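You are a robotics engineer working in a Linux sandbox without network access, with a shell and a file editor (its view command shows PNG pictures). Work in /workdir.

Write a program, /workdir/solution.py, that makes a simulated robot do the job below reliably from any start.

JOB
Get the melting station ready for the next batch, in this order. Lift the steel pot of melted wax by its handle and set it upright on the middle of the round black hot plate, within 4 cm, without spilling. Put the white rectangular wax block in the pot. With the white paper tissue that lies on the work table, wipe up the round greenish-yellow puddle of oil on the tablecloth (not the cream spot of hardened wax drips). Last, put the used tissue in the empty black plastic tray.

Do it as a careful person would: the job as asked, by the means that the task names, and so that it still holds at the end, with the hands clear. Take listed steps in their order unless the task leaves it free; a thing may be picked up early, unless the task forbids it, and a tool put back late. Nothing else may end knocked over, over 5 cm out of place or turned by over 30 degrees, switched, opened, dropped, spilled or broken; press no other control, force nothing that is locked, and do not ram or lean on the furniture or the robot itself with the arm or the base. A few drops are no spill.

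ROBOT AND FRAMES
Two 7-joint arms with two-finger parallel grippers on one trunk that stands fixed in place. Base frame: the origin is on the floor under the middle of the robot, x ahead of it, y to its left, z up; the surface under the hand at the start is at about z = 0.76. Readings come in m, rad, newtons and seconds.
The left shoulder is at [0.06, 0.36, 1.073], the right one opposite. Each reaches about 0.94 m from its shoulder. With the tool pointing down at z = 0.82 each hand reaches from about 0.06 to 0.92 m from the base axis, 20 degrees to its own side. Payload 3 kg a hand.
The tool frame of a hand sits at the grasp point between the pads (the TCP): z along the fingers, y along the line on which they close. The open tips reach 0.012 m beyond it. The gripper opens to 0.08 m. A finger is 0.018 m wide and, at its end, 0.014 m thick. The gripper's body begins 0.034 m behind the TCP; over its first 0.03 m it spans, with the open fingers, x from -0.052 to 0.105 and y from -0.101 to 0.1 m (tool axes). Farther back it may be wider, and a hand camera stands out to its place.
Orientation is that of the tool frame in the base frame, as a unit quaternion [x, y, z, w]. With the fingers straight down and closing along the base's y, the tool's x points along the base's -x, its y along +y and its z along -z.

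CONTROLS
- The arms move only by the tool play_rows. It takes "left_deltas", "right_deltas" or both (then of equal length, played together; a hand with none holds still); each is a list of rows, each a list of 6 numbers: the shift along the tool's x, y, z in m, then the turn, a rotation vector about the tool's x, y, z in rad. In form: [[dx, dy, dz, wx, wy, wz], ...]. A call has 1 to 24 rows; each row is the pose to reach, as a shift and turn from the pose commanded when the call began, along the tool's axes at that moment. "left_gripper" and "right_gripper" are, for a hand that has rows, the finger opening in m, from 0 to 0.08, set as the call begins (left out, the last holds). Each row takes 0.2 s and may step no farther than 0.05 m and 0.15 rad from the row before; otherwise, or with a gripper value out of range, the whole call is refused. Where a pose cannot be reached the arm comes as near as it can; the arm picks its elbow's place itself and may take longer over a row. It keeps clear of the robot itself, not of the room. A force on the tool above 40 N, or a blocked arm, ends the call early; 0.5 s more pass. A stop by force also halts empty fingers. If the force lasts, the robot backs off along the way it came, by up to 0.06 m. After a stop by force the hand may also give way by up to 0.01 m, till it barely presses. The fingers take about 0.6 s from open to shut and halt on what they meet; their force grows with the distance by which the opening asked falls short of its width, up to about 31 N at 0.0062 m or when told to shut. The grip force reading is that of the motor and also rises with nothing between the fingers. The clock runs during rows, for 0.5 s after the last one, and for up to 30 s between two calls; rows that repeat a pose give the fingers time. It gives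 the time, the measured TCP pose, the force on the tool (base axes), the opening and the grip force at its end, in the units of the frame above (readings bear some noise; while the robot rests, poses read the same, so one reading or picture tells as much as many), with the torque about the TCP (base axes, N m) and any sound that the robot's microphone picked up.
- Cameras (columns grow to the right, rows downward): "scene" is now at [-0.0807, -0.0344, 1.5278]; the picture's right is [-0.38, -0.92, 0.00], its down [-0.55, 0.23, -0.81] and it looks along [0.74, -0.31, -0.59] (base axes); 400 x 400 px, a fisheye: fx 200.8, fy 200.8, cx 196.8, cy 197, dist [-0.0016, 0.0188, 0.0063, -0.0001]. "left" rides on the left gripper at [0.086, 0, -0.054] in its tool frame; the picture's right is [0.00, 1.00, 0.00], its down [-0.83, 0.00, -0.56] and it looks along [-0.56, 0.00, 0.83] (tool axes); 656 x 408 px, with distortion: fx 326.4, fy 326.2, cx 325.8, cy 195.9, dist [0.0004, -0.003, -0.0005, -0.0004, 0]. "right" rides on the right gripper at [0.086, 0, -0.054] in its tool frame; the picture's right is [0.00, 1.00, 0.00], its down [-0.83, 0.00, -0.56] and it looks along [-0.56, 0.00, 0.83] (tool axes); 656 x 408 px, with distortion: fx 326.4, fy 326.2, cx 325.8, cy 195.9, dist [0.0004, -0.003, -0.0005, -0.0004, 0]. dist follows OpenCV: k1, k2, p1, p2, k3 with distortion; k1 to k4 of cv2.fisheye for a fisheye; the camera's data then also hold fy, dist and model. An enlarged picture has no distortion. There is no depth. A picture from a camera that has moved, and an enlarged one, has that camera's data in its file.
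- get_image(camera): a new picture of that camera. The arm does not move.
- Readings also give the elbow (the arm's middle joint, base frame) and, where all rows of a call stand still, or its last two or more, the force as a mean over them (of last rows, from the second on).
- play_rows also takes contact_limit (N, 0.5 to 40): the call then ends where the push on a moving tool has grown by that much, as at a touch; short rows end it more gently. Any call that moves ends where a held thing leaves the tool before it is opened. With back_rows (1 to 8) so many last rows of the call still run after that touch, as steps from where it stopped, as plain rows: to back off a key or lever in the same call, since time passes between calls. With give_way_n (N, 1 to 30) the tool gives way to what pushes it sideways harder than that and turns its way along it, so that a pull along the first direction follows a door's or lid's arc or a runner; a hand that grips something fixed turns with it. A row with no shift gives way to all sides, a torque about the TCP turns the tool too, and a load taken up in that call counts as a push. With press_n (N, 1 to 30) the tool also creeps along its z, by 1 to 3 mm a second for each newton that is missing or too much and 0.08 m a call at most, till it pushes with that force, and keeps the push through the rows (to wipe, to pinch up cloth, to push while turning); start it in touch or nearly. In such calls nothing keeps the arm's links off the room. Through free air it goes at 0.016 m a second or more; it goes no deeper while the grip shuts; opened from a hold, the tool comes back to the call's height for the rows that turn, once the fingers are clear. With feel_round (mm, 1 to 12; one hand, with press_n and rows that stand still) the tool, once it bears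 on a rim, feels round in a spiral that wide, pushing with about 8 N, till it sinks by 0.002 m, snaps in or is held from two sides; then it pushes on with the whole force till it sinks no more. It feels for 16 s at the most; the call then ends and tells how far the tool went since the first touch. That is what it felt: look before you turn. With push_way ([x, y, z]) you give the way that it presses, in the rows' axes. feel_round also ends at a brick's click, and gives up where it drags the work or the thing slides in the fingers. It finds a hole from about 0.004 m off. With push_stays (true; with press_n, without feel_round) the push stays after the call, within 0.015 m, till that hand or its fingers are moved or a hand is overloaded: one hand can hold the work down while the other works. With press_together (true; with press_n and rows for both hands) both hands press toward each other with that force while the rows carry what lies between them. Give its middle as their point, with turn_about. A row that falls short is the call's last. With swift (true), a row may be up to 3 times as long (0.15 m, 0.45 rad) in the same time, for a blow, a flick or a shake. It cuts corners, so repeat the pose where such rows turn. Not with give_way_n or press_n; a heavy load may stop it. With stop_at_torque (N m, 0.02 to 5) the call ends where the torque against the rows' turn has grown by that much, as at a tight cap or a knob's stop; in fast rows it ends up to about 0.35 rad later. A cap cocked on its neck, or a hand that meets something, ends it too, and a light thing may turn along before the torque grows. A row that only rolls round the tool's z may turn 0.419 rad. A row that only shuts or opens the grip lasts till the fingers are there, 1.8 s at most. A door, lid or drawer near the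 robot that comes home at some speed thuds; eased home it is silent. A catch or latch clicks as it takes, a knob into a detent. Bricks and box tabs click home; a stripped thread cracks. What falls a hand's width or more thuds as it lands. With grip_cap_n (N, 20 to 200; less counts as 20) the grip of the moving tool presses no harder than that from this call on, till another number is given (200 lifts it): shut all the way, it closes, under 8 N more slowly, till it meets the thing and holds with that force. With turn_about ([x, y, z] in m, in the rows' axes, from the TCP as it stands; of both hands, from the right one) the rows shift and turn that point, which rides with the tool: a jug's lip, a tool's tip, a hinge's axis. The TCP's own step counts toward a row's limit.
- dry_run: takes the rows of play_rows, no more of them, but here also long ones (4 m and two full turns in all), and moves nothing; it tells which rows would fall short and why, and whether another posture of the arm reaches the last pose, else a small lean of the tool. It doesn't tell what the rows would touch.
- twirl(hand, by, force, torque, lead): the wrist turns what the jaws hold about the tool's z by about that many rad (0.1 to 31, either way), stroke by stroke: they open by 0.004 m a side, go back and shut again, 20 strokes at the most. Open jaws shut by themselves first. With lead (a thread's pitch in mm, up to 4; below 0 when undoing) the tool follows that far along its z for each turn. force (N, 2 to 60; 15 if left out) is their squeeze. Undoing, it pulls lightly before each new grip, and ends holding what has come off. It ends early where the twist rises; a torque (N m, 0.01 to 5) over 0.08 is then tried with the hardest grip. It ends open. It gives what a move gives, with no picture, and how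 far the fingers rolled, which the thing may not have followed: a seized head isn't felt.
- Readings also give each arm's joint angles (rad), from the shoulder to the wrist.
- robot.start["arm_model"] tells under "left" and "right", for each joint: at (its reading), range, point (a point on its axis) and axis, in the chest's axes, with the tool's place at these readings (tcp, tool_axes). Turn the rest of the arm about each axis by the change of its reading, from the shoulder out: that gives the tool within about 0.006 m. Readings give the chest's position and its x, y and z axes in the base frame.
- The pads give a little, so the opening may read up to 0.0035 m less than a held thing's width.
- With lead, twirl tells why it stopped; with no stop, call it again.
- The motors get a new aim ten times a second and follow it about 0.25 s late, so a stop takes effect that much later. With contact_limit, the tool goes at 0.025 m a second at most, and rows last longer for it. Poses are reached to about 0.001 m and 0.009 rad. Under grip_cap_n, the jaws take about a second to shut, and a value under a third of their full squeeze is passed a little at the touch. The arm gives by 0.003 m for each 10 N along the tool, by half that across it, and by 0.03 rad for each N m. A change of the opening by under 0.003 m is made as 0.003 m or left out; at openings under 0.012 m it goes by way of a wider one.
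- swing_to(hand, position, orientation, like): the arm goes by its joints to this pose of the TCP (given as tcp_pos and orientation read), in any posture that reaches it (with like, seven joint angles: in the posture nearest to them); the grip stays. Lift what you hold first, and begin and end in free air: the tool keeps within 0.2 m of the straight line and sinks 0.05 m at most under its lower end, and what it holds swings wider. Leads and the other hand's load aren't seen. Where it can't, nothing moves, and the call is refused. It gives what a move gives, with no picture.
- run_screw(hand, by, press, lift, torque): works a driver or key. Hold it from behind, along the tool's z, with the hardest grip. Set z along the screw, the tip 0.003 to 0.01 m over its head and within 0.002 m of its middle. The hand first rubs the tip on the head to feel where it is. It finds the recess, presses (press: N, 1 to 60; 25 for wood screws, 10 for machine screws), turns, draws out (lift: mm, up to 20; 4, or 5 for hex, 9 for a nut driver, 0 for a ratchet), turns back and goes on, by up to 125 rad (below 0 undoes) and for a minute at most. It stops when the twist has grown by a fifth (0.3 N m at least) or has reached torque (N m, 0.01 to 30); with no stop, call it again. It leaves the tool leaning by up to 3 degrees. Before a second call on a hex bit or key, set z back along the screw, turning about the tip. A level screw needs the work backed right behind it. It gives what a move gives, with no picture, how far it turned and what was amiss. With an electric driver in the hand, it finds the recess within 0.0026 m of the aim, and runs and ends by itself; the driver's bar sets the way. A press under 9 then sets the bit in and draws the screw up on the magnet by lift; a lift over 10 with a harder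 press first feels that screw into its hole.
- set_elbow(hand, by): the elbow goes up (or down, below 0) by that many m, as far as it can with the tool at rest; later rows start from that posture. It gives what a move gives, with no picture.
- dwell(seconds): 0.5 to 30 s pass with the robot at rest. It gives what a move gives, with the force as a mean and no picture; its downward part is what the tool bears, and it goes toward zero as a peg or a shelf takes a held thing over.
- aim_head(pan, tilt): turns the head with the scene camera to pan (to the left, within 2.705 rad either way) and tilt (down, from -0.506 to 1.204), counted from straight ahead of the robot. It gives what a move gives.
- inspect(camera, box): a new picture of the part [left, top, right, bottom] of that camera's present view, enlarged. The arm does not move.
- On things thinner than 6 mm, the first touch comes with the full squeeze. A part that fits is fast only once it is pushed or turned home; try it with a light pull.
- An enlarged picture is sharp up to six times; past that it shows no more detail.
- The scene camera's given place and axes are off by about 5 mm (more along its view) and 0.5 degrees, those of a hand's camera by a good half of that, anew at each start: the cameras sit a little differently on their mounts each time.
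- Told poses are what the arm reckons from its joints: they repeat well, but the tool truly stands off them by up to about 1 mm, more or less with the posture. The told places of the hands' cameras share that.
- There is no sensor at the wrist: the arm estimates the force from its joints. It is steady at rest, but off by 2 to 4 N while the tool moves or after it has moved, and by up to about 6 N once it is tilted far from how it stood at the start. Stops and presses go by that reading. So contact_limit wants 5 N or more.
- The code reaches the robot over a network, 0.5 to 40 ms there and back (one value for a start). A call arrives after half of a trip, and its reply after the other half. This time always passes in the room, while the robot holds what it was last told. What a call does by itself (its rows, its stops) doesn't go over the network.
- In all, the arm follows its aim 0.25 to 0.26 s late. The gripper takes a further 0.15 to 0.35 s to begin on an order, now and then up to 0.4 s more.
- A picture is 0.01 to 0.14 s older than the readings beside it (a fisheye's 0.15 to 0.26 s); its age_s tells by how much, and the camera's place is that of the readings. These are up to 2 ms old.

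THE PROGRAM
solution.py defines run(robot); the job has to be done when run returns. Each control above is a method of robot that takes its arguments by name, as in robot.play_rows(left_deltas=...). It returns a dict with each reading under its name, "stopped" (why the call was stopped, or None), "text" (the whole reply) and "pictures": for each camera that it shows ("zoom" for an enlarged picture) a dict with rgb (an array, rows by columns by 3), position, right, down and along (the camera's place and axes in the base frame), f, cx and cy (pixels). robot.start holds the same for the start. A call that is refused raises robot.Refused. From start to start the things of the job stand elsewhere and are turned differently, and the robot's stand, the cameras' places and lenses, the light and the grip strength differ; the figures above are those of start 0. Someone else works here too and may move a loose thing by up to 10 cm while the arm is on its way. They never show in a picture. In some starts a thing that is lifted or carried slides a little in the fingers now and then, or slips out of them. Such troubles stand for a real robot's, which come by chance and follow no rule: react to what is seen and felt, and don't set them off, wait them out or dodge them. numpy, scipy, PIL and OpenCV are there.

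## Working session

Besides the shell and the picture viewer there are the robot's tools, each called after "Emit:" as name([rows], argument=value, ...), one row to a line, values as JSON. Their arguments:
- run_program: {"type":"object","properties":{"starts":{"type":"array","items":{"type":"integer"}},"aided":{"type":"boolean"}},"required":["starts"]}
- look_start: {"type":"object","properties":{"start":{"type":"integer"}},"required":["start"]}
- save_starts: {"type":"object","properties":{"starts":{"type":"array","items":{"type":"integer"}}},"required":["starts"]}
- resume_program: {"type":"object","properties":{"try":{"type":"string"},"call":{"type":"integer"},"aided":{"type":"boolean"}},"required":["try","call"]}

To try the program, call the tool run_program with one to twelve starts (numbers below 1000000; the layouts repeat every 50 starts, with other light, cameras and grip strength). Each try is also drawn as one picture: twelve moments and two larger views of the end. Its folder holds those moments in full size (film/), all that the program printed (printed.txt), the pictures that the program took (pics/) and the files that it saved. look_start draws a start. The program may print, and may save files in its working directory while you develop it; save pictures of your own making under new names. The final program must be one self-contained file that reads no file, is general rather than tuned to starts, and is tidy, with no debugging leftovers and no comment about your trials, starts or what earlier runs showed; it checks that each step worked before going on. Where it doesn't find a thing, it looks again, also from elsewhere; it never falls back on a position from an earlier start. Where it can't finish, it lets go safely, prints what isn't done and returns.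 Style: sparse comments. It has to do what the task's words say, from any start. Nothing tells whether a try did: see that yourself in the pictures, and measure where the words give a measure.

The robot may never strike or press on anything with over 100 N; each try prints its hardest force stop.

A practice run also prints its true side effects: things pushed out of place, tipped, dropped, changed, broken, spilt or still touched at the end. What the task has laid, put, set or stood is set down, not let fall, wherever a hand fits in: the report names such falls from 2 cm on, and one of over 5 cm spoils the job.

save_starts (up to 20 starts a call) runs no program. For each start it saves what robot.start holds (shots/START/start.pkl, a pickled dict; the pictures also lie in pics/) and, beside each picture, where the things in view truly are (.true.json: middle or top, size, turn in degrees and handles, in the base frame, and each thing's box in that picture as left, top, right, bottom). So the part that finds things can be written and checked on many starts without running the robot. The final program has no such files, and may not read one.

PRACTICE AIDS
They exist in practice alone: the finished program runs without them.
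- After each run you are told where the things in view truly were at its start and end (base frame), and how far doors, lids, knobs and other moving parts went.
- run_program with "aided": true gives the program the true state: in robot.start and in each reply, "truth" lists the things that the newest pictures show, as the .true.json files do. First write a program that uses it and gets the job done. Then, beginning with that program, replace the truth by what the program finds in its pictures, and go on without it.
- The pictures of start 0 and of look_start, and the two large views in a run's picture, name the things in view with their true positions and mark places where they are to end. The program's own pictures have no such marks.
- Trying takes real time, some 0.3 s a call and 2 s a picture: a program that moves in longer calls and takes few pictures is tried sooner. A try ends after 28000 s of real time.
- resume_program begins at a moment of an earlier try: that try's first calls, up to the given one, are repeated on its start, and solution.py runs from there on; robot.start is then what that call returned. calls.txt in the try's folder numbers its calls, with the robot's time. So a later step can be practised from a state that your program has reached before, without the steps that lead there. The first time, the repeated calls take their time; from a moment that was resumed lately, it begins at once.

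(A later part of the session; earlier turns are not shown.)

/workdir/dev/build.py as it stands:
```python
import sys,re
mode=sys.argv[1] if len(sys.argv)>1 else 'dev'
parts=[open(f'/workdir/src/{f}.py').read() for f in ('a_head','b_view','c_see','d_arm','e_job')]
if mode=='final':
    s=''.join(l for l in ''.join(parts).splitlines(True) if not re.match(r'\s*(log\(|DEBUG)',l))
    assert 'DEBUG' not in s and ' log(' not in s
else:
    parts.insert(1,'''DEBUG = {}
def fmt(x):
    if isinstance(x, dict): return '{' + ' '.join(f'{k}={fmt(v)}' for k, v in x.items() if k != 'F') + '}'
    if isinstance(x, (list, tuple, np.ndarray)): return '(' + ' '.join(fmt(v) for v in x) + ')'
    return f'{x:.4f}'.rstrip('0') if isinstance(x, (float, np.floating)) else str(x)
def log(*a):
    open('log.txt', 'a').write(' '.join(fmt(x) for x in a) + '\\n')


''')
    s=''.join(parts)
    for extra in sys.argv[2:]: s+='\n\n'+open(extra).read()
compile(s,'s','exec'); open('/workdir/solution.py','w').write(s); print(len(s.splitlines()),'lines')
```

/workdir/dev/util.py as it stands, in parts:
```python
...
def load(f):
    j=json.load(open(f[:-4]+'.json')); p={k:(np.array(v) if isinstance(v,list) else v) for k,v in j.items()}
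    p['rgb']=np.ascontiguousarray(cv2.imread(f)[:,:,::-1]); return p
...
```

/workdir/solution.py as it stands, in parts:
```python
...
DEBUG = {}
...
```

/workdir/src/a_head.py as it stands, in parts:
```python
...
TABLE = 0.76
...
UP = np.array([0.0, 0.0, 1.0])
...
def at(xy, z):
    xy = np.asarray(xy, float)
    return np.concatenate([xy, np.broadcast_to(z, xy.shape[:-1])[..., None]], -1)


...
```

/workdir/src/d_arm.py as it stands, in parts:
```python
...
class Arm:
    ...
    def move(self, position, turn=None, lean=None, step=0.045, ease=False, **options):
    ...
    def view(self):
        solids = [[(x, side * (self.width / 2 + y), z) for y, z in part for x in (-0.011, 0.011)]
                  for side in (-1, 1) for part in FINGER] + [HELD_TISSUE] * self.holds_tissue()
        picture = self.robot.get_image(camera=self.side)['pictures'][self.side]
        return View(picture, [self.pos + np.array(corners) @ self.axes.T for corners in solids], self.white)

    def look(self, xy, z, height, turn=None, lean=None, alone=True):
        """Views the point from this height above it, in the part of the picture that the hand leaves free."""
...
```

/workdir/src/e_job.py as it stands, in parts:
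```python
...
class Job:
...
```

Emit:
run_program(starts=[150,151,152,153,154,155,156,157,158,159,160,161])

```text
start 150: the program ran to its end; ended at 204 s after 121 calls; force stops 0; side effects: none; picture: runs/026_start150/film.png
truly, at the start (base frame, m): melting pot middle [0.53, 0.09, 0.792], turned -90.0 degrees; hot plate top [0.83, 0.21, 0.832], turned -90.0 degrees; wax block middle [0.399, -0.159, 0.769], turned -121.0 degrees; paper tissue middle [0.681, -0.114, 0.767], its own corners [[0.685, -0.064, 0.766], [0.681, -0.064, 0.766], [0.681, -0.064, 0.767], [0.685, -0.065, 0.767]], 29% lying open; black plastic tray middle [0.458, -0.322, 0.772], turned -11.0 degrees; plastic beaker middle [0.768, 0.045, 0.816], turned -132.0 degrees; fringed coaster middle [0.718, -0.334, 0.762], turned -90.0 degrees; power strip switch middle [0.619, 0.362, 0.79], turned to 12.0 degrees (shut -12.0, open 12.0); hot plate cord middle [0.638, 0.307, 0.749]; heat dial middle [0.786, 0.149, 0.782], turned to 0.0 degrees (shut 0.0, open 180.0); hot plate plug middle [0.7, 0.363, 0.79], turned -90.0 degrees; wood slice coaster middle [0.764, 0.049, 0.765], turned -50.0 degrees; power strip middle [0.663, 0.363, 0.774], turned -90.0 degrees; glass votive candle middle [0.831, -0.382, 0.786], turned -48.0 degrees; glass votive candle middle [0.839, -0.33, 0.786], turned -84.0 degrees; glass votive candle middle [0.824, -0.435, 0.786], turned -56.0 degrees
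truly, at the end (base frame, m): melting pot middle [0.783, 0.202, 0.864], turned -80.0 degrees; hot plate top [0.83, 0.21, 0.832], turned -90.0 degrees; wax block middle [0.83, 0.208, 0.845], turned 174.0 degrees; paper tissue middle [0.456, -0.323, 0.768], its own corners [[0.462, -0.348, 0.764], [0.462, -0.336, 0.764], [0.466, -0.309, 0.764], [0.471, -0.306, 0.764]], 10% lying open; black plastic tray middle [0.458, -0.322, 0.772], turned -11.0 degrees; power strip switch middle [0.619, 0.362, 0.79], turned to 12.0 degrees (shut -12.0, open 12.0); hot plate plug middle [0.7, 0.363, 0.79], turned -90.0 degrees; empty tealight tin middle [0.775, 0.406, 0.868], turned -93.0 degrees; empty tealight tin middle [0.749, 0.478, 0.87], turned -107.0 degrees; power strip middle [0.663, 0.363, 0.774], turned -90.0 degrees; empty tealight tin middle [0.763, 0.402, 0.847], turned -74.0 degrees; empty tealight tin middle [0.75, 0.446, 0.855], turned -90.0 degrees; empty tealight tin middle [0.753, 0.422, 0.84], turned -91.0 degrees; empty tealight tin middle [0.801, 0.395, 0.872], turned -80.0 degrees; hot plate cord middle [0.638, 0.307, 0.749]; empty tealight tin middle [0.755, 0.468, 0.84], turned -80.0 degrees
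truly, parts that move: power strip switch turns from -12 (shut) to 12 (open) degrees: 12 at the start, 12 to 12 on the way, 12 at the end; heat dial turns from 0 (shut) to 180 (open) degrees: 0 at the start, 0 to 0 on the way, 0 at the end

start 151: the program ran to its end; ended at 195 s after 112 calls; force stops 0; side effects: none; picture: runs/026_start151/film.png
truly, at the start (base frame, m): melting pot middle [0.58, 0.09, 0.792], turned -90.0 degrees; hot plate top [0.88, 0.21, 0.832], turned -90.0 degrees; wax block middle [0.454, -0.048, 0.769], turned -36.0 degrees; paper tissue middle [0.731, -0.114, 0.767], its own corners [[0.735, -0.064, 0.766], [0.731, -0.064, 0.766], [0.731, -0.064, 0.767], [0.735, -0.065, 0.767]], 29% lying open; black plastic tray middle [0.555, -0.38, 0.772], turned 62.0 degrees; power strip switch middle [0.669, 0.362, 0.79], turned to 12.0 degrees (shut -12.0, open 12.0); fringed coaster middle [0.768, -0.334, 0.762], turned -90.0 degrees; hot plate plug middle [0.75, 0.363, 0.79], turned -90.0 degrees; empty tealight tin middle [0.825, 0.406, 0.868], turned -93.0 degrees; empty tealight tin middle [0.813, 0.402, 0.847], turned -74.0 degrees; hot plate cord middle [0.688, 0.307, 0.749]; power strip middle [0.713, 0.363, 0.774], turned -90.0 degrees; empty tealight tin middle [0.851, 0.395, 0.872], turned -80.0 degrees; empty tealight tin middle [0.803, 0.422, 0.84], turned -91.0 degrees; empty tealight tin middle [0.8, 0.446, 0.855], turned -90.0 degrees; empty tealight tin middle [0.799, 0.478, 0.87], turned -107.0 degrees
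truly, at the end (base frame, m): melting pot middle [0.833, 0.203, 0.864], turned -79.0 degrees; hot plate top [0.88, 0.21, 0.832], turned -90.0 degrees; wax block middle [0.871, 0.209, 0.845], turned 175.0 degrees; paper tissue middle [0.559, -0.375, 0.766], its own corners [[0.586, -0.371, 0.764], [0.573, -0.371, 0.764], [0.546, -0.364, 0.764], [0.559, -0.349, 0.767]], 13% lying open; black plastic tray middle [0.555, -0.38, 0.772], turned 62.0 degrees; power strip switch middle [0.669, 0.362, 0.79], turned to 12.0 degrees (shut -12.0, open 12.0); power strip middle [0.713, 0.363, 0.774], turned -90.0 degrees; hot plate plug middle [0.75, 0.363, 0.79], turned -90.0 degrees; hot plate cord middle [0.688, 0.307, 0.749]; empty tealight tin middle [0.799, 0.478, 0.87], turned -107.0 degrees; empty tealight tin middle [0.825, 0.406, 0.868], turned -93.0 degrees; empty tealight tin middle [0.8, 0.446, 0.855], turned -90.0 degrees; empty tealight tin middle [0.813, 0.402, 0.847], turned -74.0 degrees; empty tealight tin middle [0.803, 0.422, 0.84], turned -91.0 degrees; empty tealight tin middle [0.851, 0.395, 0.872], turned -80.0 degrees; empty tealight tin middle [0.805, 0.468, 0.84], turned -80.0 degrees
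truly, parts that move: power strip switch turns from -12 (shut) to 12 (open) degrees: 12 at the start, 12 to 12 on the way, 12 at the end; heat dial turns from 0 (shut) to 180 (open) degrees: 0 at the start, 0 to 0 on the way, 0 at the end

start 152: the program ran to its end; ended at 186 s after 106 calls; force stops 0; side effects: none; picture: runs/026_start152/film.png
truly, at the start (base frame, m): melting pot middle [0.499, 0.173, 0.792], turned -99.0 degrees; hot plate top [0.83, 0.26, 0.832], turned -90.0 degrees; wax block middle [0.607, -0.028, 0.769], turned -134.0 degrees; paper tissue middle [0.681, -0.064, 0.767], its own corners [[0.685, -0.014, 0.766], [0.681, -0.014, 0.766], [0.681, -0.014, 0.767], [0.685, -0.015, 0.767]], 29% lying open; black plastic tray middle [0.47, -0.224, 0.772], turned 158.0 degrees; power strip switch middle [0.619, 0.412, 0.79], turned to 12.0 degrees (shut -12.0, open 12.0); hot plate plug middle [0.7, 0.413, 0.79], turned -90.0 degrees; power strip middle [0.663, 0.413, 0.774], turned -90.0 degrees; hot plate cord middle [0.638, 0.357, 0.749]; empty tealight tin middle [0.775, 0.456, 0.868], turned -93.0 degrees; empty tealight tin middle [0.763, 0.452, 0.847], turned -74.0 degrees; empty tealight tin middle [0.753, 0.472, 0.84], turned -91.0 degrees; empty tealight tin middle [0.801, 0.445, 0.872], turned -80.0 degrees; empty tealight tin middle [0.75, 0.496, 0.855], turned -90.0 degrees; empty tealight tin middle [0.749, 0.528, 0.87], turned -107.0 degrees; empty tealight tin middle [0.786, 0.502, 0.86], turned 172.0 degrees
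truly, at the end (base frame, m): melting pot middle [0.782, 0.252, 0.864], turned -80.0 degrees; hot plate top [0.83, 0.26, 0.832], turned -90.0 degrees; wax block middle [0.831, 0.257, 0.845], turned 175.0 degrees; paper tissue middle [0.479, -0.217, 0.767], its own corners [[0.483, -0.218, 0.764], [0.49, -0.209, 0.764], [0.493, -0.208, 0.764], [0.504, -0.229, 0.764]], 12% lying open; black plastic tray middle [0.47, -0.224, 0.772], turned 158.0 degrees; power strip switch middle [0.619, 0.412, 0.79], turned to 12.0 degrees (shut -12.0, open 12.0); hot plate plug middle [0.7, 0.413, 0.79], turned -90.0 degrees; power strip middle [0.663, 0.413, 0.774], turned -90.0 degrees; hot plate cord middle [0.638, 0.357, 0.749]; empty tealight tin middle [0.775, 0.456, 0.868], turned -93.0 degrees; empty tealight tin middle [0.763, 0.452, 0.847], turned -74.0 degrees; empty tealight tin middle [0.753, 0.472, 0.84], turned -91.0 degrees; empty tealight tin middle [0.75, 0.496, 0.855], turned -90.0 degrees; empty tealight tin middle [0.749, 0.528, 0.87], turned -107.0 degrees; empty tealight tin middle [0.801, 0.445, 0.872], turned -80.0 degrees; empty tealight tin middle [0.786, 0.502, 0.86], turned 172.0 degrees
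truly, parts that move: power strip switch turns from -12 (shut) to 12 (open) degrees: 12 at the start, 12 to 12 on the way, 12 at the end; heat dial turns from 0 (shut) to 180 (open) degrees: 0 at the start, 0 to 0 on the way, 0 at the end

start 153: the program ran to its end; ended at 200 s after 119 calls; force stops 0; side effects: none; picture: runs/026_start153/film.png
truly, at the start (base frame, m): melting pot middle [0.48, 0.14, 0.792], turned -90.0 degrees; hot plate top [0.78, 0.26, 0.832], turned -90.0 degrees; wax block middle [0.308, -0.108, 0.769], turned -88.0 degrees; paper tissue middle [0.631, -0.064, 0.767], its own corners [[0.635, -0.014, 0.766], [0.631, -0.014, 0.766], [0.631, -0.014, 0.767], [0.635, -0.015, 0.767]], 29% lying open; black plastic tray middle [0.372, -0.319, 0.772], turned -103.0 degrees; fringed coaster middle [0.668, -0.284, 0.762], turned -90.0 degrees; plastic beaker middle [0.718, 0.095, 0.816], turned -132.0 degrees; wicked tealight tin middle [0.717, -0.131, 0.77], turned 4.0 degrees; heat dial middle [0.736, 0.199, 0.782], turned to 0.0 degrees (shut 0.0, open 180.0); wicked tealight tin middle [0.756, -0.131, 0.77], turned 17.0 degrees; glass votive candle middle [0.789, -0.28, 0.786], turned -84.0 degrees; wicked tealight tin middle [0.748, -0.093, 0.771], turned -157.0 degrees; wood slice coaster middle [0.714, 0.099, 0.765], turned -50.0 degrees; glass votive candle middle [0.781, -0.332, 0.786], turned -48.0 degrees; power strip switch middle [0.569, 0.412, 0.79], turned to 12.0 degrees (shut -12.0, open 12.0); wick holder stick middle [0.797, -0.156, 0.773], turned -164.0 degrees
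truly, at the end (base frame, m): melting pot middle [0.735, 0.251, 0.864], turned -78.0 degrees; hot plate top [0.78, 0.26, 0.832], turned -90.0 degrees; wax block middle [0.786, 0.255, 0.845], turned 174.0 degrees; paper tissue middle [0.366, -0.32, 0.767], its own corners [[0.372, -0.316, 0.764], [0.363, -0.311, 0.764], [0.355, -0.304, 0.764], [0.365, -0.3, 0.764]], 8% lying open; black plastic tray middle [0.372, -0.319, 0.772], turned -103.0 degrees; power strip switch middle [0.569, 0.412, 0.79], turned to 12.0 degrees (shut -12.0, open 12.0); empty tealight tin middle [0.725, 0.456, 0.868], turned -93.0 degrees; hot plate plug middle [0.65, 0.413, 0.79], turned -90.0 degrees; empty tealight tin middle [0.713, 0.452, 0.847], turned -74.0 degrees; empty tealight tin middle [0.751, 0.445, 0.872], turned -80.0 degrees; power strip middle [0.613, 0.413, 0.774], turned -90.0 degrees; empty tealight tin middle [0.703, 0.472, 0.84], turned -91.0 degrees; empty tealight tin middle [0.7, 0.496, 0.855], turned -90.0 degrees; empty tealight tin middle [0.699, 0.528, 0.87], turned -107.0 degrees; hot plate cord middle [0.588, 0.357, 0.749]; empty tealight tin middle [0.779, 0.465, 0.878], turned -76.0 degrees
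truly, parts that move: heat dial turns from 0 (shut) to 180 (open) degrees: 0 at the start, 0 to 0 on the way, 0 at the end; power strip switch turns from -12 (shut) to 12 (open) degrees: 12 at the start, 12 to 12 on the way, 12 at the end

start 154: the program ran to its end; ended at 222 s after 122 calls; force stops 1, the hardest at 40 N; side effects: none; picture: runs/026_start154/film.png
truly, at the start (base frame, m): melting pot middle [0.48, 0.09, 0.792], turned -90.0 degrees; hot plate top [0.78, 0.21, 0.832], turned -90.0 degrees; wax block middle [0.364, -0.042, 0.769], turned 51.0 degrees; paper tissue middle [0.631, -0.114, 0.767], its own corners [[0.635, -0.064, 0.766], [0.631, -0.064, 0.766], [0.631, -0.064, 0.767], [0.635, -0.065, 0.767]], 29% lying open; black plastic tray middle [0.462, -0.357, 0.772], turned -131.0 degrees; empty tealight tin middle [0.751, 0.395, 0.872], turned -80.0 degrees; empty tealight tin middle [0.725, 0.406, 0.868], turned -93.0 degrees; empty tealight tin middle [0.713, 0.402, 0.847], turned -74.0 degrees; hot plate plug middle [0.65, 0.363, 0.79], turned -90.0 degrees; empty tealight tin middle [0.703, 0.422, 0.84], turned -91.0 degrees; empty tealight tin middle [0.779, 0.415, 0.878], turned -76.0 degrees; empty tealight tin middle [0.7, 0.446, 0.855], turned -90.0 degrees; empty tealight tin middle [0.759, 0.42, 0.858], turned -88.0 degrees; power strip switch middle [0.569, 0.362, 0.79], turned to 12.0 degrees (shut -12.0, open 12.0); empty tealight tin middle [0.699, 0.478, 0.87], turned -107.0 degrees; empty tealight tin middle [0.736, 0.452, 0.86], turned 172.0 degrees
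truly, at the end (base frame, m): melting pot middle [0.733, 0.205, 0.864], turned -78.0 degrees; hot plate top [0.78, 0.21, 0.832], turned -90.0 degrees; wax block middle [0.784, 0.209, 0.845], turned -4.0 degrees; paper tissue middle [0.468, -0.355, 0.767], its own corners [[0.47, -0.358, 0.764], [0.475, -0.364, 0.765], [0.461, -0.345, 0.764], [0.462, -0.335, 0.764]], 7% lying open; black plastic tray middle [0.462, -0.357, 0.772], turned -131.0 degrees; power strip switch middle [0.569, 0.362, 0.79], turned to 12.0 degrees (shut -12.0, open 12.0); empty tealight tin middle [0.725, 0.406, 0.868], turned -93.0 degrees; empty tealight tin middle [0.699, 0.478, 0.87], turned -107.0 degrees; empty tealight tin middle [0.713, 0.402, 0.847], turned -74.0 degrees; empty tealight tin middle [0.7, 0.446, 0.855], turned -90.0 degrees; hot plate plug middle [0.65, 0.363, 0.79], turned -90.0 degrees; empty tealight tin middle [0.703, 0.422, 0.84], turned -91.0 degrees; empty tealight tin middle [0.751, 0.395, 0.872], turned -80.0 degrees; power strip middle [0.613, 0.363, 0.774], turned -90.0 degrees; empty tealight tin middle [0.736, 0.452, 0.86], turned 172.0 degrees; empty tealight tin middle [0.779, 0.415, 0.878], turned -76.0 degrees
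truly, parts that move: power strip switch turns from -12 (shut) to 12 (open) degrees: 12 at the start, 12 to 12 on the way, 12 at the end; heat dial turns from 0 (shut) to 180 (open) degrees: 0 at the start, 0 to 0 on the way, 0 at the end

start 155: the program ran to its end; ended at 202 s after 115 calls; force stops 0; side effects: none; picture: runs/026_start155/film.png
truly, at the start (base frame, m): melting pot middle [0.53, 0.14, 0.792], turned -90.0 degrees; hot plate top [0.83, 0.26, 0.832], turned -90.0 degrees; wax block middle [0.374, -0.042, 0.769], turned -76.0 degrees; paper tissue middle [0.681, -0.063, 0.767], its own corners [[0.685, -0.014, 0.766], [0.681, -0.014, 0.766], [0.681, -0.014, 0.767], [0.685, -0.014, 0.767]], 29% lying open; black plastic tray middle [0.429, -0.385, 0.772], turned -108.0 degrees; fringed coaster middle [0.718, -0.284, 0.762], turned -90.0 degrees; power strip switch middle [0.619, 0.413, 0.79], turned to 12.0 degrees (shut -12.0, open 12.0); hot plate plug middle [0.7, 0.413, 0.79], turned -90.0 degrees; hot plate cord middle [0.638, 0.357, 0.749]; glass votive candle middle [0.831, -0.332, 0.786], turned -48.0 degrees; plastic beaker middle [0.768, 0.095, 0.816], turned -132.0 degrees; glass votive candle middle [0.839, -0.28, 0.786], turned -84.0 degrees; power strip middle [0.663, 0.413, 0.774], turned -90.0 degrees; empty tealight tin middle [0.775, 0.456, 0.868], turned -93.0 degrees; glass votive candle middle [0.824, -0.384, 0.786], turned -56.0 degrees; empty tealight tin middle [0.763, 0.452, 0.847], turned -74.0 degrees
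truly, at the end (base frame, m): melting pot middle [0.784, 0.251, 0.864], turned -79.0 degrees; hot plate top [0.83, 0.26, 0.832], turned -90.0 degrees; wax block middle [0.832, 0.256, 0.845], turned 174.0 degrees; paper tissue middle [0.424, -0.38, 0.767], its own corners [[0.428, -0.375, 0.764], [0.417, -0.368, 0.764], [0.415, -0.366, 0.764], [0.429, -0.351, 0.764]], 11% lying open; black plastic tray middle [0.429, -0.385, 0.772], turned -108.0 degrees; power strip switch middle [0.619, 0.413, 0.79], turned to 12.0 degrees (shut -12.0, open 12.0); hot plate plug middle [0.7, 0.413, 0.79], turned -90.0 degrees; power strip middle [0.663, 0.413, 0.774], turned -90.0 degrees; hot plate cord middle [0.638, 0.357, 0.749]; empty tealight tin middle [0.775, 0.456, 0.868], turned -93.0 degrees; empty tealight tin middle [0.763, 0.452, 0.847], turned -74.0 degrees; empty tealight tin middle [0.753, 0.472, 0.84], turned -91.0 degrees; empty tealight tin middle [0.75, 0.496, 0.855], turned -90.0 degrees; empty tealight tin middle [0.749, 0.528, 0.87], turned -107.0 degrees; empty tealight tin middle [0.801, 0.445, 0.872], turned -80.0 degrees; empty tealight tin middle [0.786, 0.502, 0.86], turned 172.0 degrees
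truly, parts that move: power strip switch turns from -12 (shut) to 12 (open) degrees: 12 at the start, 12 to 12 on the way, 12 at the end; heat dial turns from 0 (shut) to 180 (open) degrees: 0 at the start, 0 to 0 on the way, 0 at the end

start 156: the program ran to its end; ended at 214 s after 125 calls; force stops 0; side effects: none; picture: runs/026_start156/film.png
truly, at the start (base frame, m): melting pot middle [0.48, 0.14, 0.792], turned -90.0 degrees; hot plate top [0.78, 0.26, 0.832], turned -90.0 degrees; wax block middle [0.332, -0.018, 0.769], turned -48.0 degrees; paper tissue middle [0.631, -0.064, 0.767], its own corners [[0.635, -0.014, 0.766], [0.631, -0.014, 0.766], [0.631, -0.014, 0.767], [0.635, -0.015, 0.767]], 29% lying open; black plastic tray middle [0.469, -0.352, 0.772], turned 39.0 degrees; fringed coaster middle [0.668, -0.284, 0.762], turned -90.0 degrees; glass votive candle middle [0.789, -0.28, 0.786], turned -84.0 degrees; wicked tealight tin middle [0.717, -0.131, 0.77], turned 4.0 degrees; glass votive candle middle [0.781, -0.332, 0.786], turned -48.0 degrees; wicked tealight tin middle [0.756, -0.131, 0.77], turned 17.0 degrees; wick holder stick middle [0.797, -0.156, 0.773], turned -164.0 degrees; wicked tealight tin middle [0.748, -0.093, 0.771], turned -157.0 degrees; glass votive candle middle [0.84, -0.287, 0.786], turned -73.0 degrees; glass votive candle middle [0.774, -0.385, 0.786], turned -56.0 degrees; white tealight middle [0.793, -0.118, 0.767], turned -63.0 degrees; teal tealight middle [0.832, -0.181, 0.768], turned -5.0 degrees
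truly, at the end (base frame, m): melting pot middle [0.734, 0.251, 0.864], turned -78.0 degrees; hot plate top [0.78, 0.26, 0.832], turned -90.0 degrees; wax block middle [0.778, 0.255, 0.845], turned 173.0 degrees; paper tissue middle [0.475, -0.347, 0.767], its own corners [[0.486, -0.352, 0.766], [0.49, -0.347, 0.765], [0.477, -0.329, 0.764], [0.481, -0.327, 0.766]], 8% lying open; black plastic tray middle [0.469, -0.352, 0.772], turned 39.0 degrees; empty tealight tin middle [0.725, 0.456, 0.868], turned -93.0 degrees; hot plate plug middle [0.65, 0.413, 0.79], turned -90.0 degrees; empty tealight tin middle [0.713, 0.452, 0.847], turned -74.0 degrees; empty tealight tin middle [0.751, 0.445, 0.872], turned -80.0 degrees; empty tealight tin middle [0.703, 0.472, 0.84], turned -91.0 degrees; power strip middle [0.613, 0.413, 0.774], turned -90.0 degrees; empty tealight tin middle [0.7, 0.496, 0.855], turned -90.0 degrees; empty tealight tin middle [0.699, 0.528, 0.87], turned -107.0 degrees; hot plate cord middle [0.588, 0.357, 0.749]; empty tealight tin middle [0.779, 0.465, 0.878], turned -76.0 degrees; empty tealight tin middle [0.736, 0.502, 0.86], turned 172.0 degrees
truly, parts that move: power strip switch turns from -12 (shut) to 12 (open) degrees: 12 at the start, 12 to 12 on the way, 12 at the end; heat dial turns from 0 (shut) to 180 (open) degrees: 0 at the start, 0 to 0 on the way, 0 at the end

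start 157: the program ran to its end; ended at 222 s after 131 calls; force stops 1, the hardest at 40 N; side effects: none; picture: runs/026_start157/film.png
truly, at the start (base frame, m): melting pot middle [0.48, 0.04, 0.792], turned -90.0 degrees; hot plate top [0.78, 0.16, 0.832], turned -90.0 degrees; wax block middle [0.526, -0.077, 0.769], turned 88.0 degrees; paper tissue middle [0.631, -0.164, 0.767], its own corners [[0.635, -0.114, 0.766], [0.631, -0.114, 0.766], [0.631, -0.114, 0.767], [0.635, -0.115, 0.767]], 29% lying open; black plastic tray middle [0.394, -0.326, 0.772], turned 7.0 degrees; empty tealight tin middle [0.725, 0.356, 0.868], turned -93.0 degrees; empty tealight tin middle [0.751, 0.345, 0.872], turned -80.0 degrees; empty tealight tin middle [0.713, 0.352, 0.847], turned -74.0 degrees; empty tealight tin middle [0.703, 0.372, 0.84], turned -91.0 degrees; empty tealight tin middle [0.7, 0.396, 0.855], turned -90.0 degrees; power strip switch middle [0.569, 0.312, 0.79], turned to 12.0 degrees (shut -12.0, open 12.0); hot plate plug middle [0.65, 0.313, 0.79], turned -90.0 degrees; empty tealight tin middle [0.779, 0.365, 0.878], turned -76.0 degrees; empty tealight tin middle [0.699, 0.428, 0.87], turned -107.0 degrees; empty tealight tin middle [0.759, 0.37, 0.858], turned -88.0 degrees; empty tealight tin middle [0.736, 0.402, 0.86], turned 172.0 degrees
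truly, at the end (base frame, m): melting pot middle [0.736, 0.15, 0.864], turned -78.0 degrees; hot plate top [0.78, 0.16, 0.832], turned -90.0 degrees; wax block middle [0.789, 0.153, 0.845], turned -6.0 degrees; paper tissue middle [0.39, -0.326, 0.767], its own corners [[0.402, -0.349, 0.764], [0.399, -0.33, 0.764], [0.402, -0.308, 0.764], [0.403, -0.312, 0.766]], 9% lying open; black plastic tray middle [0.394, -0.326, 0.772], turned 7.0 degrees; empty tealight tin middle [0.699, 0.428, 0.87], turned -107.0 degrees; empty tealight tin middle [0.725, 0.356, 0.868], turned -93.0 degrees; empty tealight tin middle [0.7, 0.396, 0.855], turned -90.0 degrees; empty tealight tin middle [0.713, 0.352, 0.847], turned -74.0 degrees; empty tealight tin middle [0.703, 0.372, 0.84], turned -91.0 degrees; empty tealight tin middle [0.751, 0.345, 0.872], turned -80.0 degrees; hot plate plug middle [0.65, 0.313, 0.79], turned -90.0 degrees; empty tealight tin middle [0.718, 0.433, 0.857], turned -103.0 degrees; empty tealight tin middle [0.736, 0.402, 0.86], turned 172.0 degrees; empty tealight tin middle [0.705, 0.418, 0.84], turned -80.0 degrees; power strip middle [0.613, 0.313, 0.774], turned -90.0 degrees
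truly, parts that move: power strip switch turns from -12 (shut) to 12 (open) degrees: 12 at the start, 12 to 12 on the way, 12 at the end; heat dial turns from 0 (shut) to 180 (open) degrees: 0 at the start, 0 to 0 on the way, 0 at the end

start 158: the program ran to its end; ended at 273 s after 167 calls; force stops 0; side effects: none; picture: runs/026_start158/film.png
truly, at the start (base frame, m): melting pot middle [0.48, 0.04, 0.792], turned -90.0 degrees; hot plate top [0.78, 0.16, 0.832], turned -90.0 degrees; wax block middle [0.296, 0.043, 0.769], turned 83.0 degrees; paper tissue middle [0.631, -0.163, 0.767], its own corners [[0.635, -0.114, 0.766], [0.631, -0.114, 0.766], [0.631, -0.114, 0.767], [0.635, -0.114, 0.767]], 29% lying open; black plastic tray middle [0.351, -0.354, 0.772], turned 6.0 degrees; plastic beaker middle [0.718, -0.005, 0.816], turned -132.0 degrees; fringed coaster middle [0.668, -0.384, 0.762], turned -90.0 degrees; power strip switch middle [0.569, 0.313, 0.79], turned to 12.0 degrees (shut -12.0, open 12.0); heat dial middle [0.736, 0.1, 0.782], turned to 0.0 degrees (shut 0.0, open 180.0); hot plate cord middle [0.588, 0.257, 0.749]; hot plate plug middle [0.65, 0.313, 0.79], turned -90.0 degrees; power strip middle [0.613, 0.313, 0.774], turned -90.0 degrees; empty tealight tin middle [0.725, 0.356, 0.868], turned -93.0 degrees; empty tealight tin middle [0.713, 0.352, 0.847], turned -74.0 degrees; empty tealight tin middle [0.751, 0.345, 0.872], turned -80.0 degrees; wood slice coaster middle [0.714, -0.001, 0.765], turned -50.0 degrees
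truly, at the end (base frame, m): melting pot middle [0.732, 0.154, 0.864], turned -80.0 degrees; hot plate top [0.78, 0.16, 0.832], turned -90.0 degrees; wax block middle [0.78, 0.16, 0.845], turned -5.0 degrees; paper tissue middle [0.642, -0.174, 0.763], its own corners [[0.659, -0.164, 0.761], [0.651, -0.176, 0.762], [0.636, -0.169, 0.76], [0.642, -0.172, 0.76]], 7% lying open; black plastic tray middle [0.351, -0.354, 0.772], turned 6.0 degrees; empty tealight tin middle [0.699, 0.428, 0.87], turned -107.0 degrees; power strip switch middle [0.569, 0.313, 0.79], turned to 12.0 degrees (shut -12.0, open 12.0); empty tealight tin middle [0.725, 0.356, 0.868], turned -93.0 degrees; empty tealight tin middle [0.7, 0.396, 0.855], turned -90.0 degrees; empty tealight tin middle [0.713, 0.352, 0.847], turned -74.0 degrees; empty tealight tin middle [0.703, 0.372, 0.84], turned -91.0 degrees; empty tealight tin middle [0.751, 0.345, 0.872], turned -80.0 degrees; hot plate plug middle [0.65, 0.313, 0.79], turned -90.0 degrees; empty tealight tin middle [0.718, 0.433, 0.857], turned -103.0 degrees; empty tealight tin middle [0.736, 0.402, 0.86], turned 172.0 degrees; empty tealight tin middle [0.705, 0.418, 0.84], turned -80.0 degrees
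truly, parts that move: power strip switch turns from -12 (shut) to 12 (open) degrees: 12 at the start, 12 to 12 on the way, 12 at the end; heat dial turns from 0 (shut) to 180 (open) degrees: 0 at the start, 0 to 0 on the way, 0 at the end
Stopped: something is in the way in the tray. Not done: putting the tissue in the tray.

start 159: the program ran to its end; ended at 223 s after 129 calls; force stops 0; side effects: none; picture: runs/026_start159/film.png
truly, at the start (base frame, m): melting pot middle [0.53, 0.09, 0.792], turned -90.0 degrees; hot plate top [0.83, 0.21, 0.832], turned -90.0 degrees; wax block middle [0.573, -0.024, 0.769], turned -93.0 degrees; paper tissue middle [0.681, -0.114, 0.767], its own corners [[0.685, -0.064, 0.766], [0.681, -0.064, 0.766], [0.681, -0.064, 0.767], [0.685, -0.065, 0.767]], 29% lying open; black plastic tray middle [0.396, -0.292, 0.772], turned -133.0 degrees; power strip switch middle [0.619, 0.362, 0.79], turned to 12.0 degrees (shut -12.0, open 12.0); hot plate plug middle [0.7, 0.363, 0.79], turned -90.0 degrees; empty tealight tin middle [0.775, 0.406, 0.868], turned -93.0 degrees; empty tealight tin middle [0.763, 0.402, 0.847], turned -74.0 degrees; power strip middle [0.663, 0.363, 0.774], turned -90.0 degrees; empty tealight tin middle [0.801, 0.395, 0.872], turned -80.0 degrees; hot plate cord middle [0.638, 0.307, 0.749]; empty tealight tin middle [0.753, 0.422, 0.84], turned -91.0 degrees; empty tealight tin middle [0.75, 0.446, 0.855], turned -90.0 degrees; empty tealight tin middle [0.749, 0.478, 0.87], turned -107.0 degrees; empty tealight tin middle [0.809, 0.42, 0.858], turned -88.0 degrees
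truly, at the end (base frame, m): melting pot middle [0.781, 0.199, 0.864], turned -77.0 degrees; hot plate top [0.83, 0.21, 0.832], turned -90.0 degrees; wax block middle [0.829, 0.203, 0.845], turned 174.0 degrees; paper tissue middle [0.394, -0.285, 0.767], its own corners [[0.398, -0.277, 0.764], [0.391, -0.272, 0.764], [0.392, -0.268, 0.764], [0.414, -0.263, 0.764]], 10% lying open; black plastic tray middle [0.396, -0.292, 0.772], turned -133.0 degrees; hot plate plug middle [0.7, 0.363, 0.79], turned -90.0 degrees; empty tealight tin middle [0.775, 0.406, 0.868], turned -93.0 degrees; power strip middle [0.663, 0.363, 0.774], turned -90.0 degrees; empty tealight tin middle [0.749, 0.478, 0.87], turned -107.0 degrees; empty tealight tin middle [0.763, 0.402, 0.847], turned -74.0 degrees; empty tealight tin middle [0.75, 0.446, 0.855], turned -90.0 degrees; empty tealight tin middle [0.753, 0.422, 0.84], turned -91.0 degrees; empty tealight tin middle [0.801, 0.395, 0.872], turned -80.0 degrees; hot plate cord middle [0.638, 0.307, 0.749]; empty tealight tin middle [0.755, 0.468, 0.84], turned -80.0 degrees; empty tealight tin middle [0.786, 0.452, 0.86], turned 172.0 degrees
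truly, parts that move: power strip switch turns from -12 (shut) to 12 (open) degrees: 12 at the start, 12 to 12 on the way, 12 at the end; heat dial turns from 0 (shut) to 180 (open) degrees: 0 at the start, 0 to 0 on the way, 0 at the end

start 160: the program ran to its end; ended at 193 s after 109 calls; force stops 0; side effects: none; picture: runs/026_start160/film.png
truly, at the start (base frame, m): melting pot middle [0.53, 0.09, 0.792], turned -90.0 degrees; hot plate top [0.83, 0.21, 0.832], turned -90.0 degrees; wax block middle [0.584, -0.053, 0.769], turned 2.0 degrees; paper tissue middle [0.681, -0.114, 0.767], its own corners [[0.685, -0.064, 0.766], [0.681, -0.064, 0.766], [0.681, -0.064, 0.767], [0.685, -0.065, 0.767]], 29% lying open; black plastic tray middle [0.484, -0.404, 0.772], turned 144.0 degrees; fringed coaster middle [0.718, -0.334, 0.762], turned -90.0 degrees; power strip switch middle [0.619, 0.362, 0.79], turned to 12.0 degrees (shut -12.0, open 12.0); glass votive candle middle [0.839, -0.33, 0.786], turned -84.0 degrees; wicked tealight tin middle [0.767, -0.181, 0.77], turned 4.0 degrees; glass votive candle middle [0.831, -0.382, 0.786], turned -48.0 degrees; hot plate cord middle [0.638, 0.307, 0.749]; glass votive candle middle [0.824, -0.435, 0.786], turned -56.0 degrees; power strip middle [0.663, 0.363, 0.774], turned -90.0 degrees; hot plate plug middle [0.7, 0.363, 0.79], turned -90.0 degrees; wicked tealight tin middle [0.806, -0.181, 0.77], turned 17.0 degrees; glass votive candle middle [0.816, -0.487, 0.786], turned -82.0 degrees
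truly, at the end (base frame, m): melting pot middle [0.783, 0.202, 0.864], turned -79.0 degrees; hot plate top [0.83, 0.21, 0.832], turned -90.0 degrees; wax block middle [0.834, 0.208, 0.845], turned 174.0 degrees; paper tissue middle [0.495, -0.396, 0.767], its own corners [[0.492, -0.405, 0.764], [0.505, -0.394, 0.764], [0.512, -0.394, 0.764], [0.522, -0.407, 0.764]], 11% lying open; black plastic tray middle [0.484, -0.404, 0.772], turned 144.0 degrees; power strip switch middle [0.619, 0.362, 0.79], turned to 12.0 degrees (shut -12.0, open 12.0); hot plate plug middle [0.7, 0.363, 0.79], turned -90.0 degrees; empty tealight tin middle [0.775, 0.406, 0.868], turned -93.0 degrees; empty tealight tin middle [0.749, 0.478, 0.87], turned -107.0 degrees; power strip middle [0.663, 0.363, 0.774], turned -90.0 degrees; empty tealight tin middle [0.763, 0.402, 0.847], turned -74.0 degrees; empty tealight tin middle [0.75, 0.446, 0.855], turned -90.0 degrees; empty tealight tin middle [0.753, 0.422, 0.84], turned -91.0 degrees; empty tealight tin middle [0.801, 0.395, 0.872], turned -80.0 degrees; hot plate cord middle [0.638, 0.307, 0.749]; empty tealight tin middle [0.755, 0.468, 0.84], turned -80.0 degrees
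truly, parts that move: power strip switch turns from -12 (shut) to 12 (open) degrees: 12 at the start, 12 to 12 on the way, 12 at the end; heat dial turns from 0 (shut) to 180 (open) degrees: 0 at the start, 0 to 0 on the way, 0 at the end

start 161: the program ran to its end; ended at 192 s after 115 calls; force stops 0; side effects: none; picture: runs/026_start161/film.png
truly, at the start (base frame, m): melting pot middle [0.48, 0.14, 0.792], turned -90.0 degrees; hot plate top [0.78, 0.26, 0.832], turned -90.0 degrees; wax block middle [0.322, -0.027, 0.769], turned 81.0 degrees; paper tissue middle [0.631, -0.064, 0.767], its own corners [[0.635, -0.014, 0.766], [0.631, -0.014, 0.766], [0.631, -0.014, 0.767], [0.635, -0.015, 0.767]], 29% lying open; black plastic tray middle [0.378, -0.308, 0.772], turned -171.0 degrees; empty tealight tin middle [0.751, 0.445, 0.872], turned -80.0 degrees; empty tealight tin middle [0.725, 0.456, 0.868], turned -93.0 degrees; empty tealight tin middle [0.713, 0.452, 0.847], turned -74.0 degrees; heat dial middle [0.736, 0.199, 0.782], turned to 0.0 degrees (shut 0.0, open 180.0); hot plate middle [0.78, 0.26, 0.796], turned -90.0 degrees; hot plate plug middle [0.65, 0.413, 0.79], turned -90.0 degrees; plastic beaker middle [0.718, 0.095, 0.816], turned -132.0 degrees; empty tealight tin middle [0.779, 0.465, 0.878], turned -76.0 degrees; empty tealight tin middle [0.703, 0.472, 0.84], turned -91.0 degrees; power strip switch middle [0.569, 0.412, 0.79], turned to 12.0 degrees (shut -12.0, open 12.0); empty tealight tin middle [0.759, 0.47, 0.858], turned -88.0 degrees
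truly, at the end (base frame, m): melting pot middle [0.736, 0.256, 0.864], turned -79.0 degrees; hot plate top [0.78, 0.26, 0.832], turned -90.0 degrees; wax block middle [0.79, 0.256, 0.845], turned -5.0 degrees; paper tissue middle [0.385, -0.307, 0.767], its own corners [[0.415, -0.324, 0.767], [0.403, -0.325, 0.766], [0.385, -0.286, 0.764], [0.409, -0.286, 0.764]], 14% lying open; black plastic tray middle [0.378, -0.308, 0.772], turned -171.0 degrees; empty tealight tin middle [0.725, 0.456, 0.868], turned -93.0 degrees; hot plate plug middle [0.65, 0.413, 0.79], turned -90.0 degrees; empty tealight tin middle [0.713, 0.452, 0.847], turned -74.0 degrees; empty tealight tin middle [0.751, 0.445, 0.872], turned -80.0 degrees; power strip middle [0.613, 0.413, 0.774], turned -90.0 degrees; empty tealight tin middle [0.703, 0.472, 0.84], turned -91.0 degrees; empty tealight tin middle [0.7, 0.496, 0.855], turned -90.0 degrees; empty tealight tin middle [0.699, 0.528, 0.87], turned -107.0 degrees; hot plate cord middle [0.588, 0.357, 0.749]; empty tealight tin middle [0.779, 0.465, 0.878], turned -76.0 degrees; empty tealight tin middle [0.736, 0.502, 0.86], turned 172.0 degrees
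truly, parts that move: heat dial turns from 0 (shut) to 180 (open) degrees: 0 at the start, 0 to 0 on the way, 0 at the end; power strip switch turns from -12 (shut) to 12 (open) degrees: 12 at the start, 12 to 12 on the way, 12 at the end
```

```bash
cd /workdir; grep -H 'SETBACK\|40 N' runs/026*/log.txt | sed 's/runs.026_start//; s/.log.txt//' | grep -v 'SETBACK the right arm did' | cut -c1-140; echo; sed -n '/^oil 0/,$p' runs/026_start158/log.txt | cut -c1-210 | head -16; for s in 154 157; do grep -B3 -A3 'ended.*40 N' runs/026_start$s/log.txt | grep -v SETBACK | cut -c1-100; echo; done; grep -h 'tray there' runs/026*/log.txt | tr '\n' ' '
```

```text
154:  ended right 146.2 (0.3856 -0.0903 0.7868) (0.3859 -0.0911 0.8058) stopped in row 23 (right hand): the force on the tool passed its lim
157:SETBACK the pot slipped out
157:  ended right 151.6 (0.4369 -0.1456 0.7756) (0.3952 -0.1243 0.8055) stopped in row 15 (right hand): the force on the tool passed its lim
158:SETBACK the pot slipped out
158:SETBACK something is in the way in the tray
158:SETBACK something is in the way in the tray
158:SETBACK something is in the way in the tray
158:SETBACK something is in the way in the tray
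158:SETBACK something is in the way in the tray
158:SETBACK something is in the way in the tray
159:SETBACK the fingers missed the wax block

oil 0 () 0
hover tray ((0.3494 -0.3543) 0.1173 1.6606) {w0.085=1.6606}
tray there (1.6435 0.787 2.3784)
  ended right 207.1 (0.3511 -0.3459 0.8102) (0.351 -0.3456 0.7831) out of reach (right hand out of reach, approached as far as the arm can: row 3 (row 3: joint 4 at its end (1 is at the shoulder); short by 0.00
SETBACK something is in the way in the tray
  elbow right (-0.0482 -0.5339 1.3269)
hover tray ((0.3493 -0.3545) 0.1143 1.6304) {w0.085=1.6304}
tray there (1.4943 0.7821 2.402)
  ended right 214.3 (0.3513 -0.346 0.8092) (0.351 -0.3456 0.7831) out of reach (right hand out of reach, approached as far as the arm can: row 3 (row 3: joint 4 at its end (1 is at the shoulder); short by 0.007
SETBACK something is in the way in the tray
  elbow right (-0.0481 -0.5291 1.331)
hover tray ((0.3494 -0.3538) 0.1173 1.6451) {w0.085=1.6451}
tray there (1.5983 0.7439 2.4047)
  ended right 221.7 (0.3508 -0.3452 0.809) (0.351 -0.3456 0.7831) out of reach (right hand out of reach, approached as far as the arm can: row 3 (row 3: joint 4 at its end (1 is at the shoulder); short by 0.007
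SETBACK something is in the way in the tray
  elbow right (-0.0501 -0.53 1.3291)
stroke (0.5026 -0.117) (0.3981 -0.0637) 0.0021 126.8
stroke (0.497 -0.1323) (0.3889 -0.0772) 0.0021 133.2
stroke (0.5044 -0.1004) (0.4139 -0.0542) 0.0021 139.
  ended right 146.2 (0.3856 -0.0903 0.7868) (0.3859 -0.0911 0.8058) stopped in row 23 (right hand): 
stroke (0.5026 -0.117) (0.3981 -0.0637) 0.0021 155.7
stroke (0.497 -0.1323) (0.3889 -0.0772) 0.0021 162.1

  ended right 136.1 (0.6258 -0.164 0.774) (0.6256 -0.1655 0.768) stopped in row 9 (right hand): the 
touch (0.6258 -0.164 0.774) (3.1 -0.4 0.6)
take tissue 0.0029 143.
  ended right 151.6 (0.4369 -0.1456 0.7756) (0.3952 -0.1243 0.8055) stopped in row 15 (right hand): 
stroke (0.4907 -0.1729) (0.3952 -0.1243) 0.0026 160.1
stroke (0.4913 -0.1535) (0.4043 -0.1092) 0.0026 165.7

tray there (1.3902 2.7811 1.8335) tray there (1.4153 2.9465 2.5522) tray there (1.5052 2.0694 2.8048) tray there (1.4005 2.7934 2.4735) tray there (1.5702 2.7048 2.011) tray there (1.2716 2.6606 2.2902) tray there (1.4322 2.7525 2.0758) tray there (1.5606 0.5503 2.4858) tray there (1.6435 0.787 2.3784) tray there (1.4943 0.7821 2.402) tray there (1.5983 0.7439 2.4047) tray there (1.5446 0.7609 2.3396) tray there (1.6417 0.7528 2.3293) tray there (1.5822 0.7379 2.3967) tray there (1.5272 1.3933 2.3483) tray there (1.4708 2.5136 2.6056) tray there (1.5121 0.758 2.4295) 
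```

```bash
cd /workdir; grep -n ' 15[01]\.[0-9] s\| 149\.' runs/026_start157/calls.txt | cut -c1-80; grep ' 20[3-7]\.[0-9] s' runs/026_start158/calls.txt| cut -c1-80; grep -B6 -A8 'missed' runs/026_start159/log.txt | cut -c1-130; python - <<'EOF'
import pickle,glob
s=pickle.load(open(sorted(glob.glob('/workdir/shots/*/start.pkl'))[0],'rb'))
print(s['arm_model']['right']['range'])
EOF
cat > dev/x7.py <<'EOF'
def run(robot):
    s = robot.start
    print([l[:400] for l in s['text'].splitlines() if 'stopped' in l or 'force' in l][:4])
    job = Job(robot); arm = job.right
    print(arm.pos, s['right_joint angles'], s['right_contact_force'])
    if s['right_tcp_pos'][1] > -0.25:
        job.left.look(arm.pos[:2], TABLE, 0.2, turn=-1.5, lean=-0.6, alone=False) if False else None
        arm.view()
        for k in range(10):
            arm.move(arm.aim + 0.005 * UP, may_end=True)
            print(arm.pos.round(4), DEBUG['F'], arm.width)
            if k % 3 == 2: arm.view()
    else:
        for z in (0.82, 0.81, 0.80, 0.79):
            arm.move(at(arm.aim[:2], z), may_end=True)
            r = robot.dwell(seconds=0.5)
            print(arm.pos.round(4), round(arm.turn, 2), round(arm.lean, 2), r['right_joint angles'], arm.elbow)
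EOF
python dev/build.py dev dev/x7.py
```

```text
96:96 151.6 s play_rows
117 204.0 s play_rows
118 204.1 s get_image
119 205.5 s play_rows
120 205.6 s get_image
121 207.1 s play_rows
wide left wax block None {t=51.4 w0.036=0.7318 w0.018=0.476}
  elbow left (-0.003 0.283 1.3841)
wide left wax block ((0.57 -0.0267) 1.5228 1.4643) {t=57. w0.036=1.4643}
close left wax block ((0.5722 -0.0262) 1.5258 1.4826) {w0.036=1.4826}
hover wax block ((0.5732 -0.0312) 1.4985 1.1332) {w0.036=1.1332}
take wax block 0. 71.2
SETBACK the fingers missed the wax block
close left pot on the hot plate ((0.828 0.2035) 0. 2.3217) {wax=0.8132 disc=2.3217}
block in pot False {wax=0.8132 disc=2.3217 pale=0}
close left wax block ((0.5624 -0.1121) 1.476 1.2709) {w0.036=1.2709}
  elbow left (0.2408 0.2791 1.3329)
close left wax block ((0.5621 -0.115) 1.491 1.4655) {w0.036=1.4655}
hover wax block ((0.5632 -0.1089) 1.434 1.0799) {w0.036=1.0799}
take wax block 0.0352 92.9
lay (0.828 0.2035 0.866) -3.2416 0.
[[-2.86234, 2.86234], [-1.72788, 1.72788], [-2.86234, 2.86234], [0.10472, 3.03687], [-2.86234, 2.86234], [-0.57596, 3.12414], [-3.64774, 2.07694]]
994 lines
```

Emit:
resume_program(try="026_start157", call=96)

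```text
start 157: the program ran to its end; ended at 159 s after 14 calls; force stops 1, the hardest at 40 N; side effects: tissue is still touched; tissue was laid on the spill, not wiped over it; picture: runs/027_start157/film.png
truly, at the start (base frame, m): melting pot middle [0.48, 0.04, 0.792], turned -90.0 degrees; hot plate top [0.78, 0.16, 0.832], turned -90.0 degrees; wax block middle [0.526, -0.077, 0.769], turned 88.0 degrees; paper tissue middle [0.631, -0.164, 0.767], its own corners [[0.635, -0.114, 0.766], [0.631, -0.114, 0.766], [0.631, -0.114, 0.767], [0.635, -0.115, 0.767]], 29% lying open; black plastic tray middle [0.394, -0.326, 0.772], turned 7.0 degrees; empty tealight tin middle [0.725, 0.356, 0.868], turned -93.0 degrees; empty tealight tin middle [0.751, 0.345, 0.872], turned -80.0 degrees; empty tealight tin middle [0.713, 0.352, 0.847], turned -74.0 degrees; empty tealight tin middle [0.703, 0.372, 0.84], turned -91.0 degrees; empty tealight tin middle [0.7, 0.396, 0.855], turned -90.0 degrees; power strip switch middle [0.569, 0.312, 0.79], turned to 12.0 degrees (shut -12.0, open 12.0); hot plate plug middle [0.65, 0.313, 0.79], turned -90.0 degrees; empty tealight tin middle [0.779, 0.365, 0.878], turned -76.0 degrees; empty tealight tin middle [0.699, 0.428, 0.87], turned -107.0 degrees; empty tealight tin middle [0.759, 0.37, 0.858], turned -88.0 degrees; empty tealight tin middle [0.736, 0.402, 0.86], turned 172.0 degrees
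truly, at the end (base frame, m): melting pot middle [0.736, 0.15, 0.864], turned -78.0 degrees; hot plate top [0.78, 0.16, 0.832], turned -90.0 degrees; wax block middle [0.789, 0.153, 0.845], turned -6.0 degrees; paper tissue middle [0.444, -0.151, 0.807], its own corners [[0.459, -0.135, 0.786], [0.443, -0.131, 0.79], [0.432, -0.127, 0.79], [0.438, -0.128, 0.789]], 12% lying open; black plastic tray middle [0.394, -0.326, 0.772], turned 7.0 degrees; wicked tealight tin middle [0.725, -0.118, 0.77], turned 126.0 degrees; wicked tealight tin middle [0.717, -0.231, 0.77], turned 4.0 degrees; wicked tealight tin middle [0.744, -0.153, 0.77], turned -57.0 degrees; plastic beaker middle [0.718, -0.005, 0.816], turned -132.0 degrees; wood slice coaster middle [0.714, -0.001, 0.765], turned -50.0 degrees; wicked tealight tin middle [0.748, -0.193, 0.771], turned -157.0 degrees; wicked tealight tin middle [0.764, -0.118, 0.77], turned 172.0 degrees; wicked tealight tin middle [0.756, -0.231, 0.77], turned 17.0 degrees; empty tealight tin middle [0.699, 0.428, 0.87], turned -107.0 degrees; fringed coaster middle [0.668, -0.384, 0.762], turned -90.0 degrees; power strip switch middle [0.569, 0.312, 0.79], turned to 12.0 degrees (shut -12.0, open 12.0)
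truly, parts that move: power strip switch turns from -12 (shut) to 12 (open) degrees: 12 at the start, 12 to 12 on the way, 12 at the end; heat dial turns from 0 (shut) to 180 (open) degrees: 0 at the start, 0 to 0 on the way, 0 at the end
['left_contact_force: [0.6, -0.1, 0.3]', 'left_grasp_force: 0.0', 'right_contact_force: [-0.5, 0.8, 0.8]', 'right_grasp_force: 4.5']
[ 0.4371 -0.1456  0.7755] [0.534, 0.351, -0.012, 2.587, 0.03, 0.197, -2.161] [-0.5, 0.8, 0.8]
[ 0.438  -0.1466  0.7807] [0.8, 0.1, -0.4] 0.0026
[ 0.4379 -0.1468  0.786 ] [0.9, -0.3, -0.7] 0.0026
[ 0.4387 -0.147   0.7907] [1.0, -0.4, -0.3] 0.0026
[ 0.4386 -0.1471  0.7959] [1.1, -1.2, 0.3] 0.0026
[ 0.4386 -0.1471  0.8006] [-0.1, 0.8, 0.0] 0.0026
[ 0.4386 -0.147   0.806 ] [0.8, -0.4, 0.9] 0.0026
[ 0.4387 -0.147   0.8111] [0.7, -0.8, -1.8] 0.0026
[ 0.4386 -0.1471  0.816 ] [2.1, 1.1, 0.3] 0.0026
[ 0.4388 -0.1475  0.8212] [0.1, 0.1, -0.1] 0.0026
[ 0.4383 -0.1473  0.8259] [1.2, -0.3, 1.6] 0.0026
```

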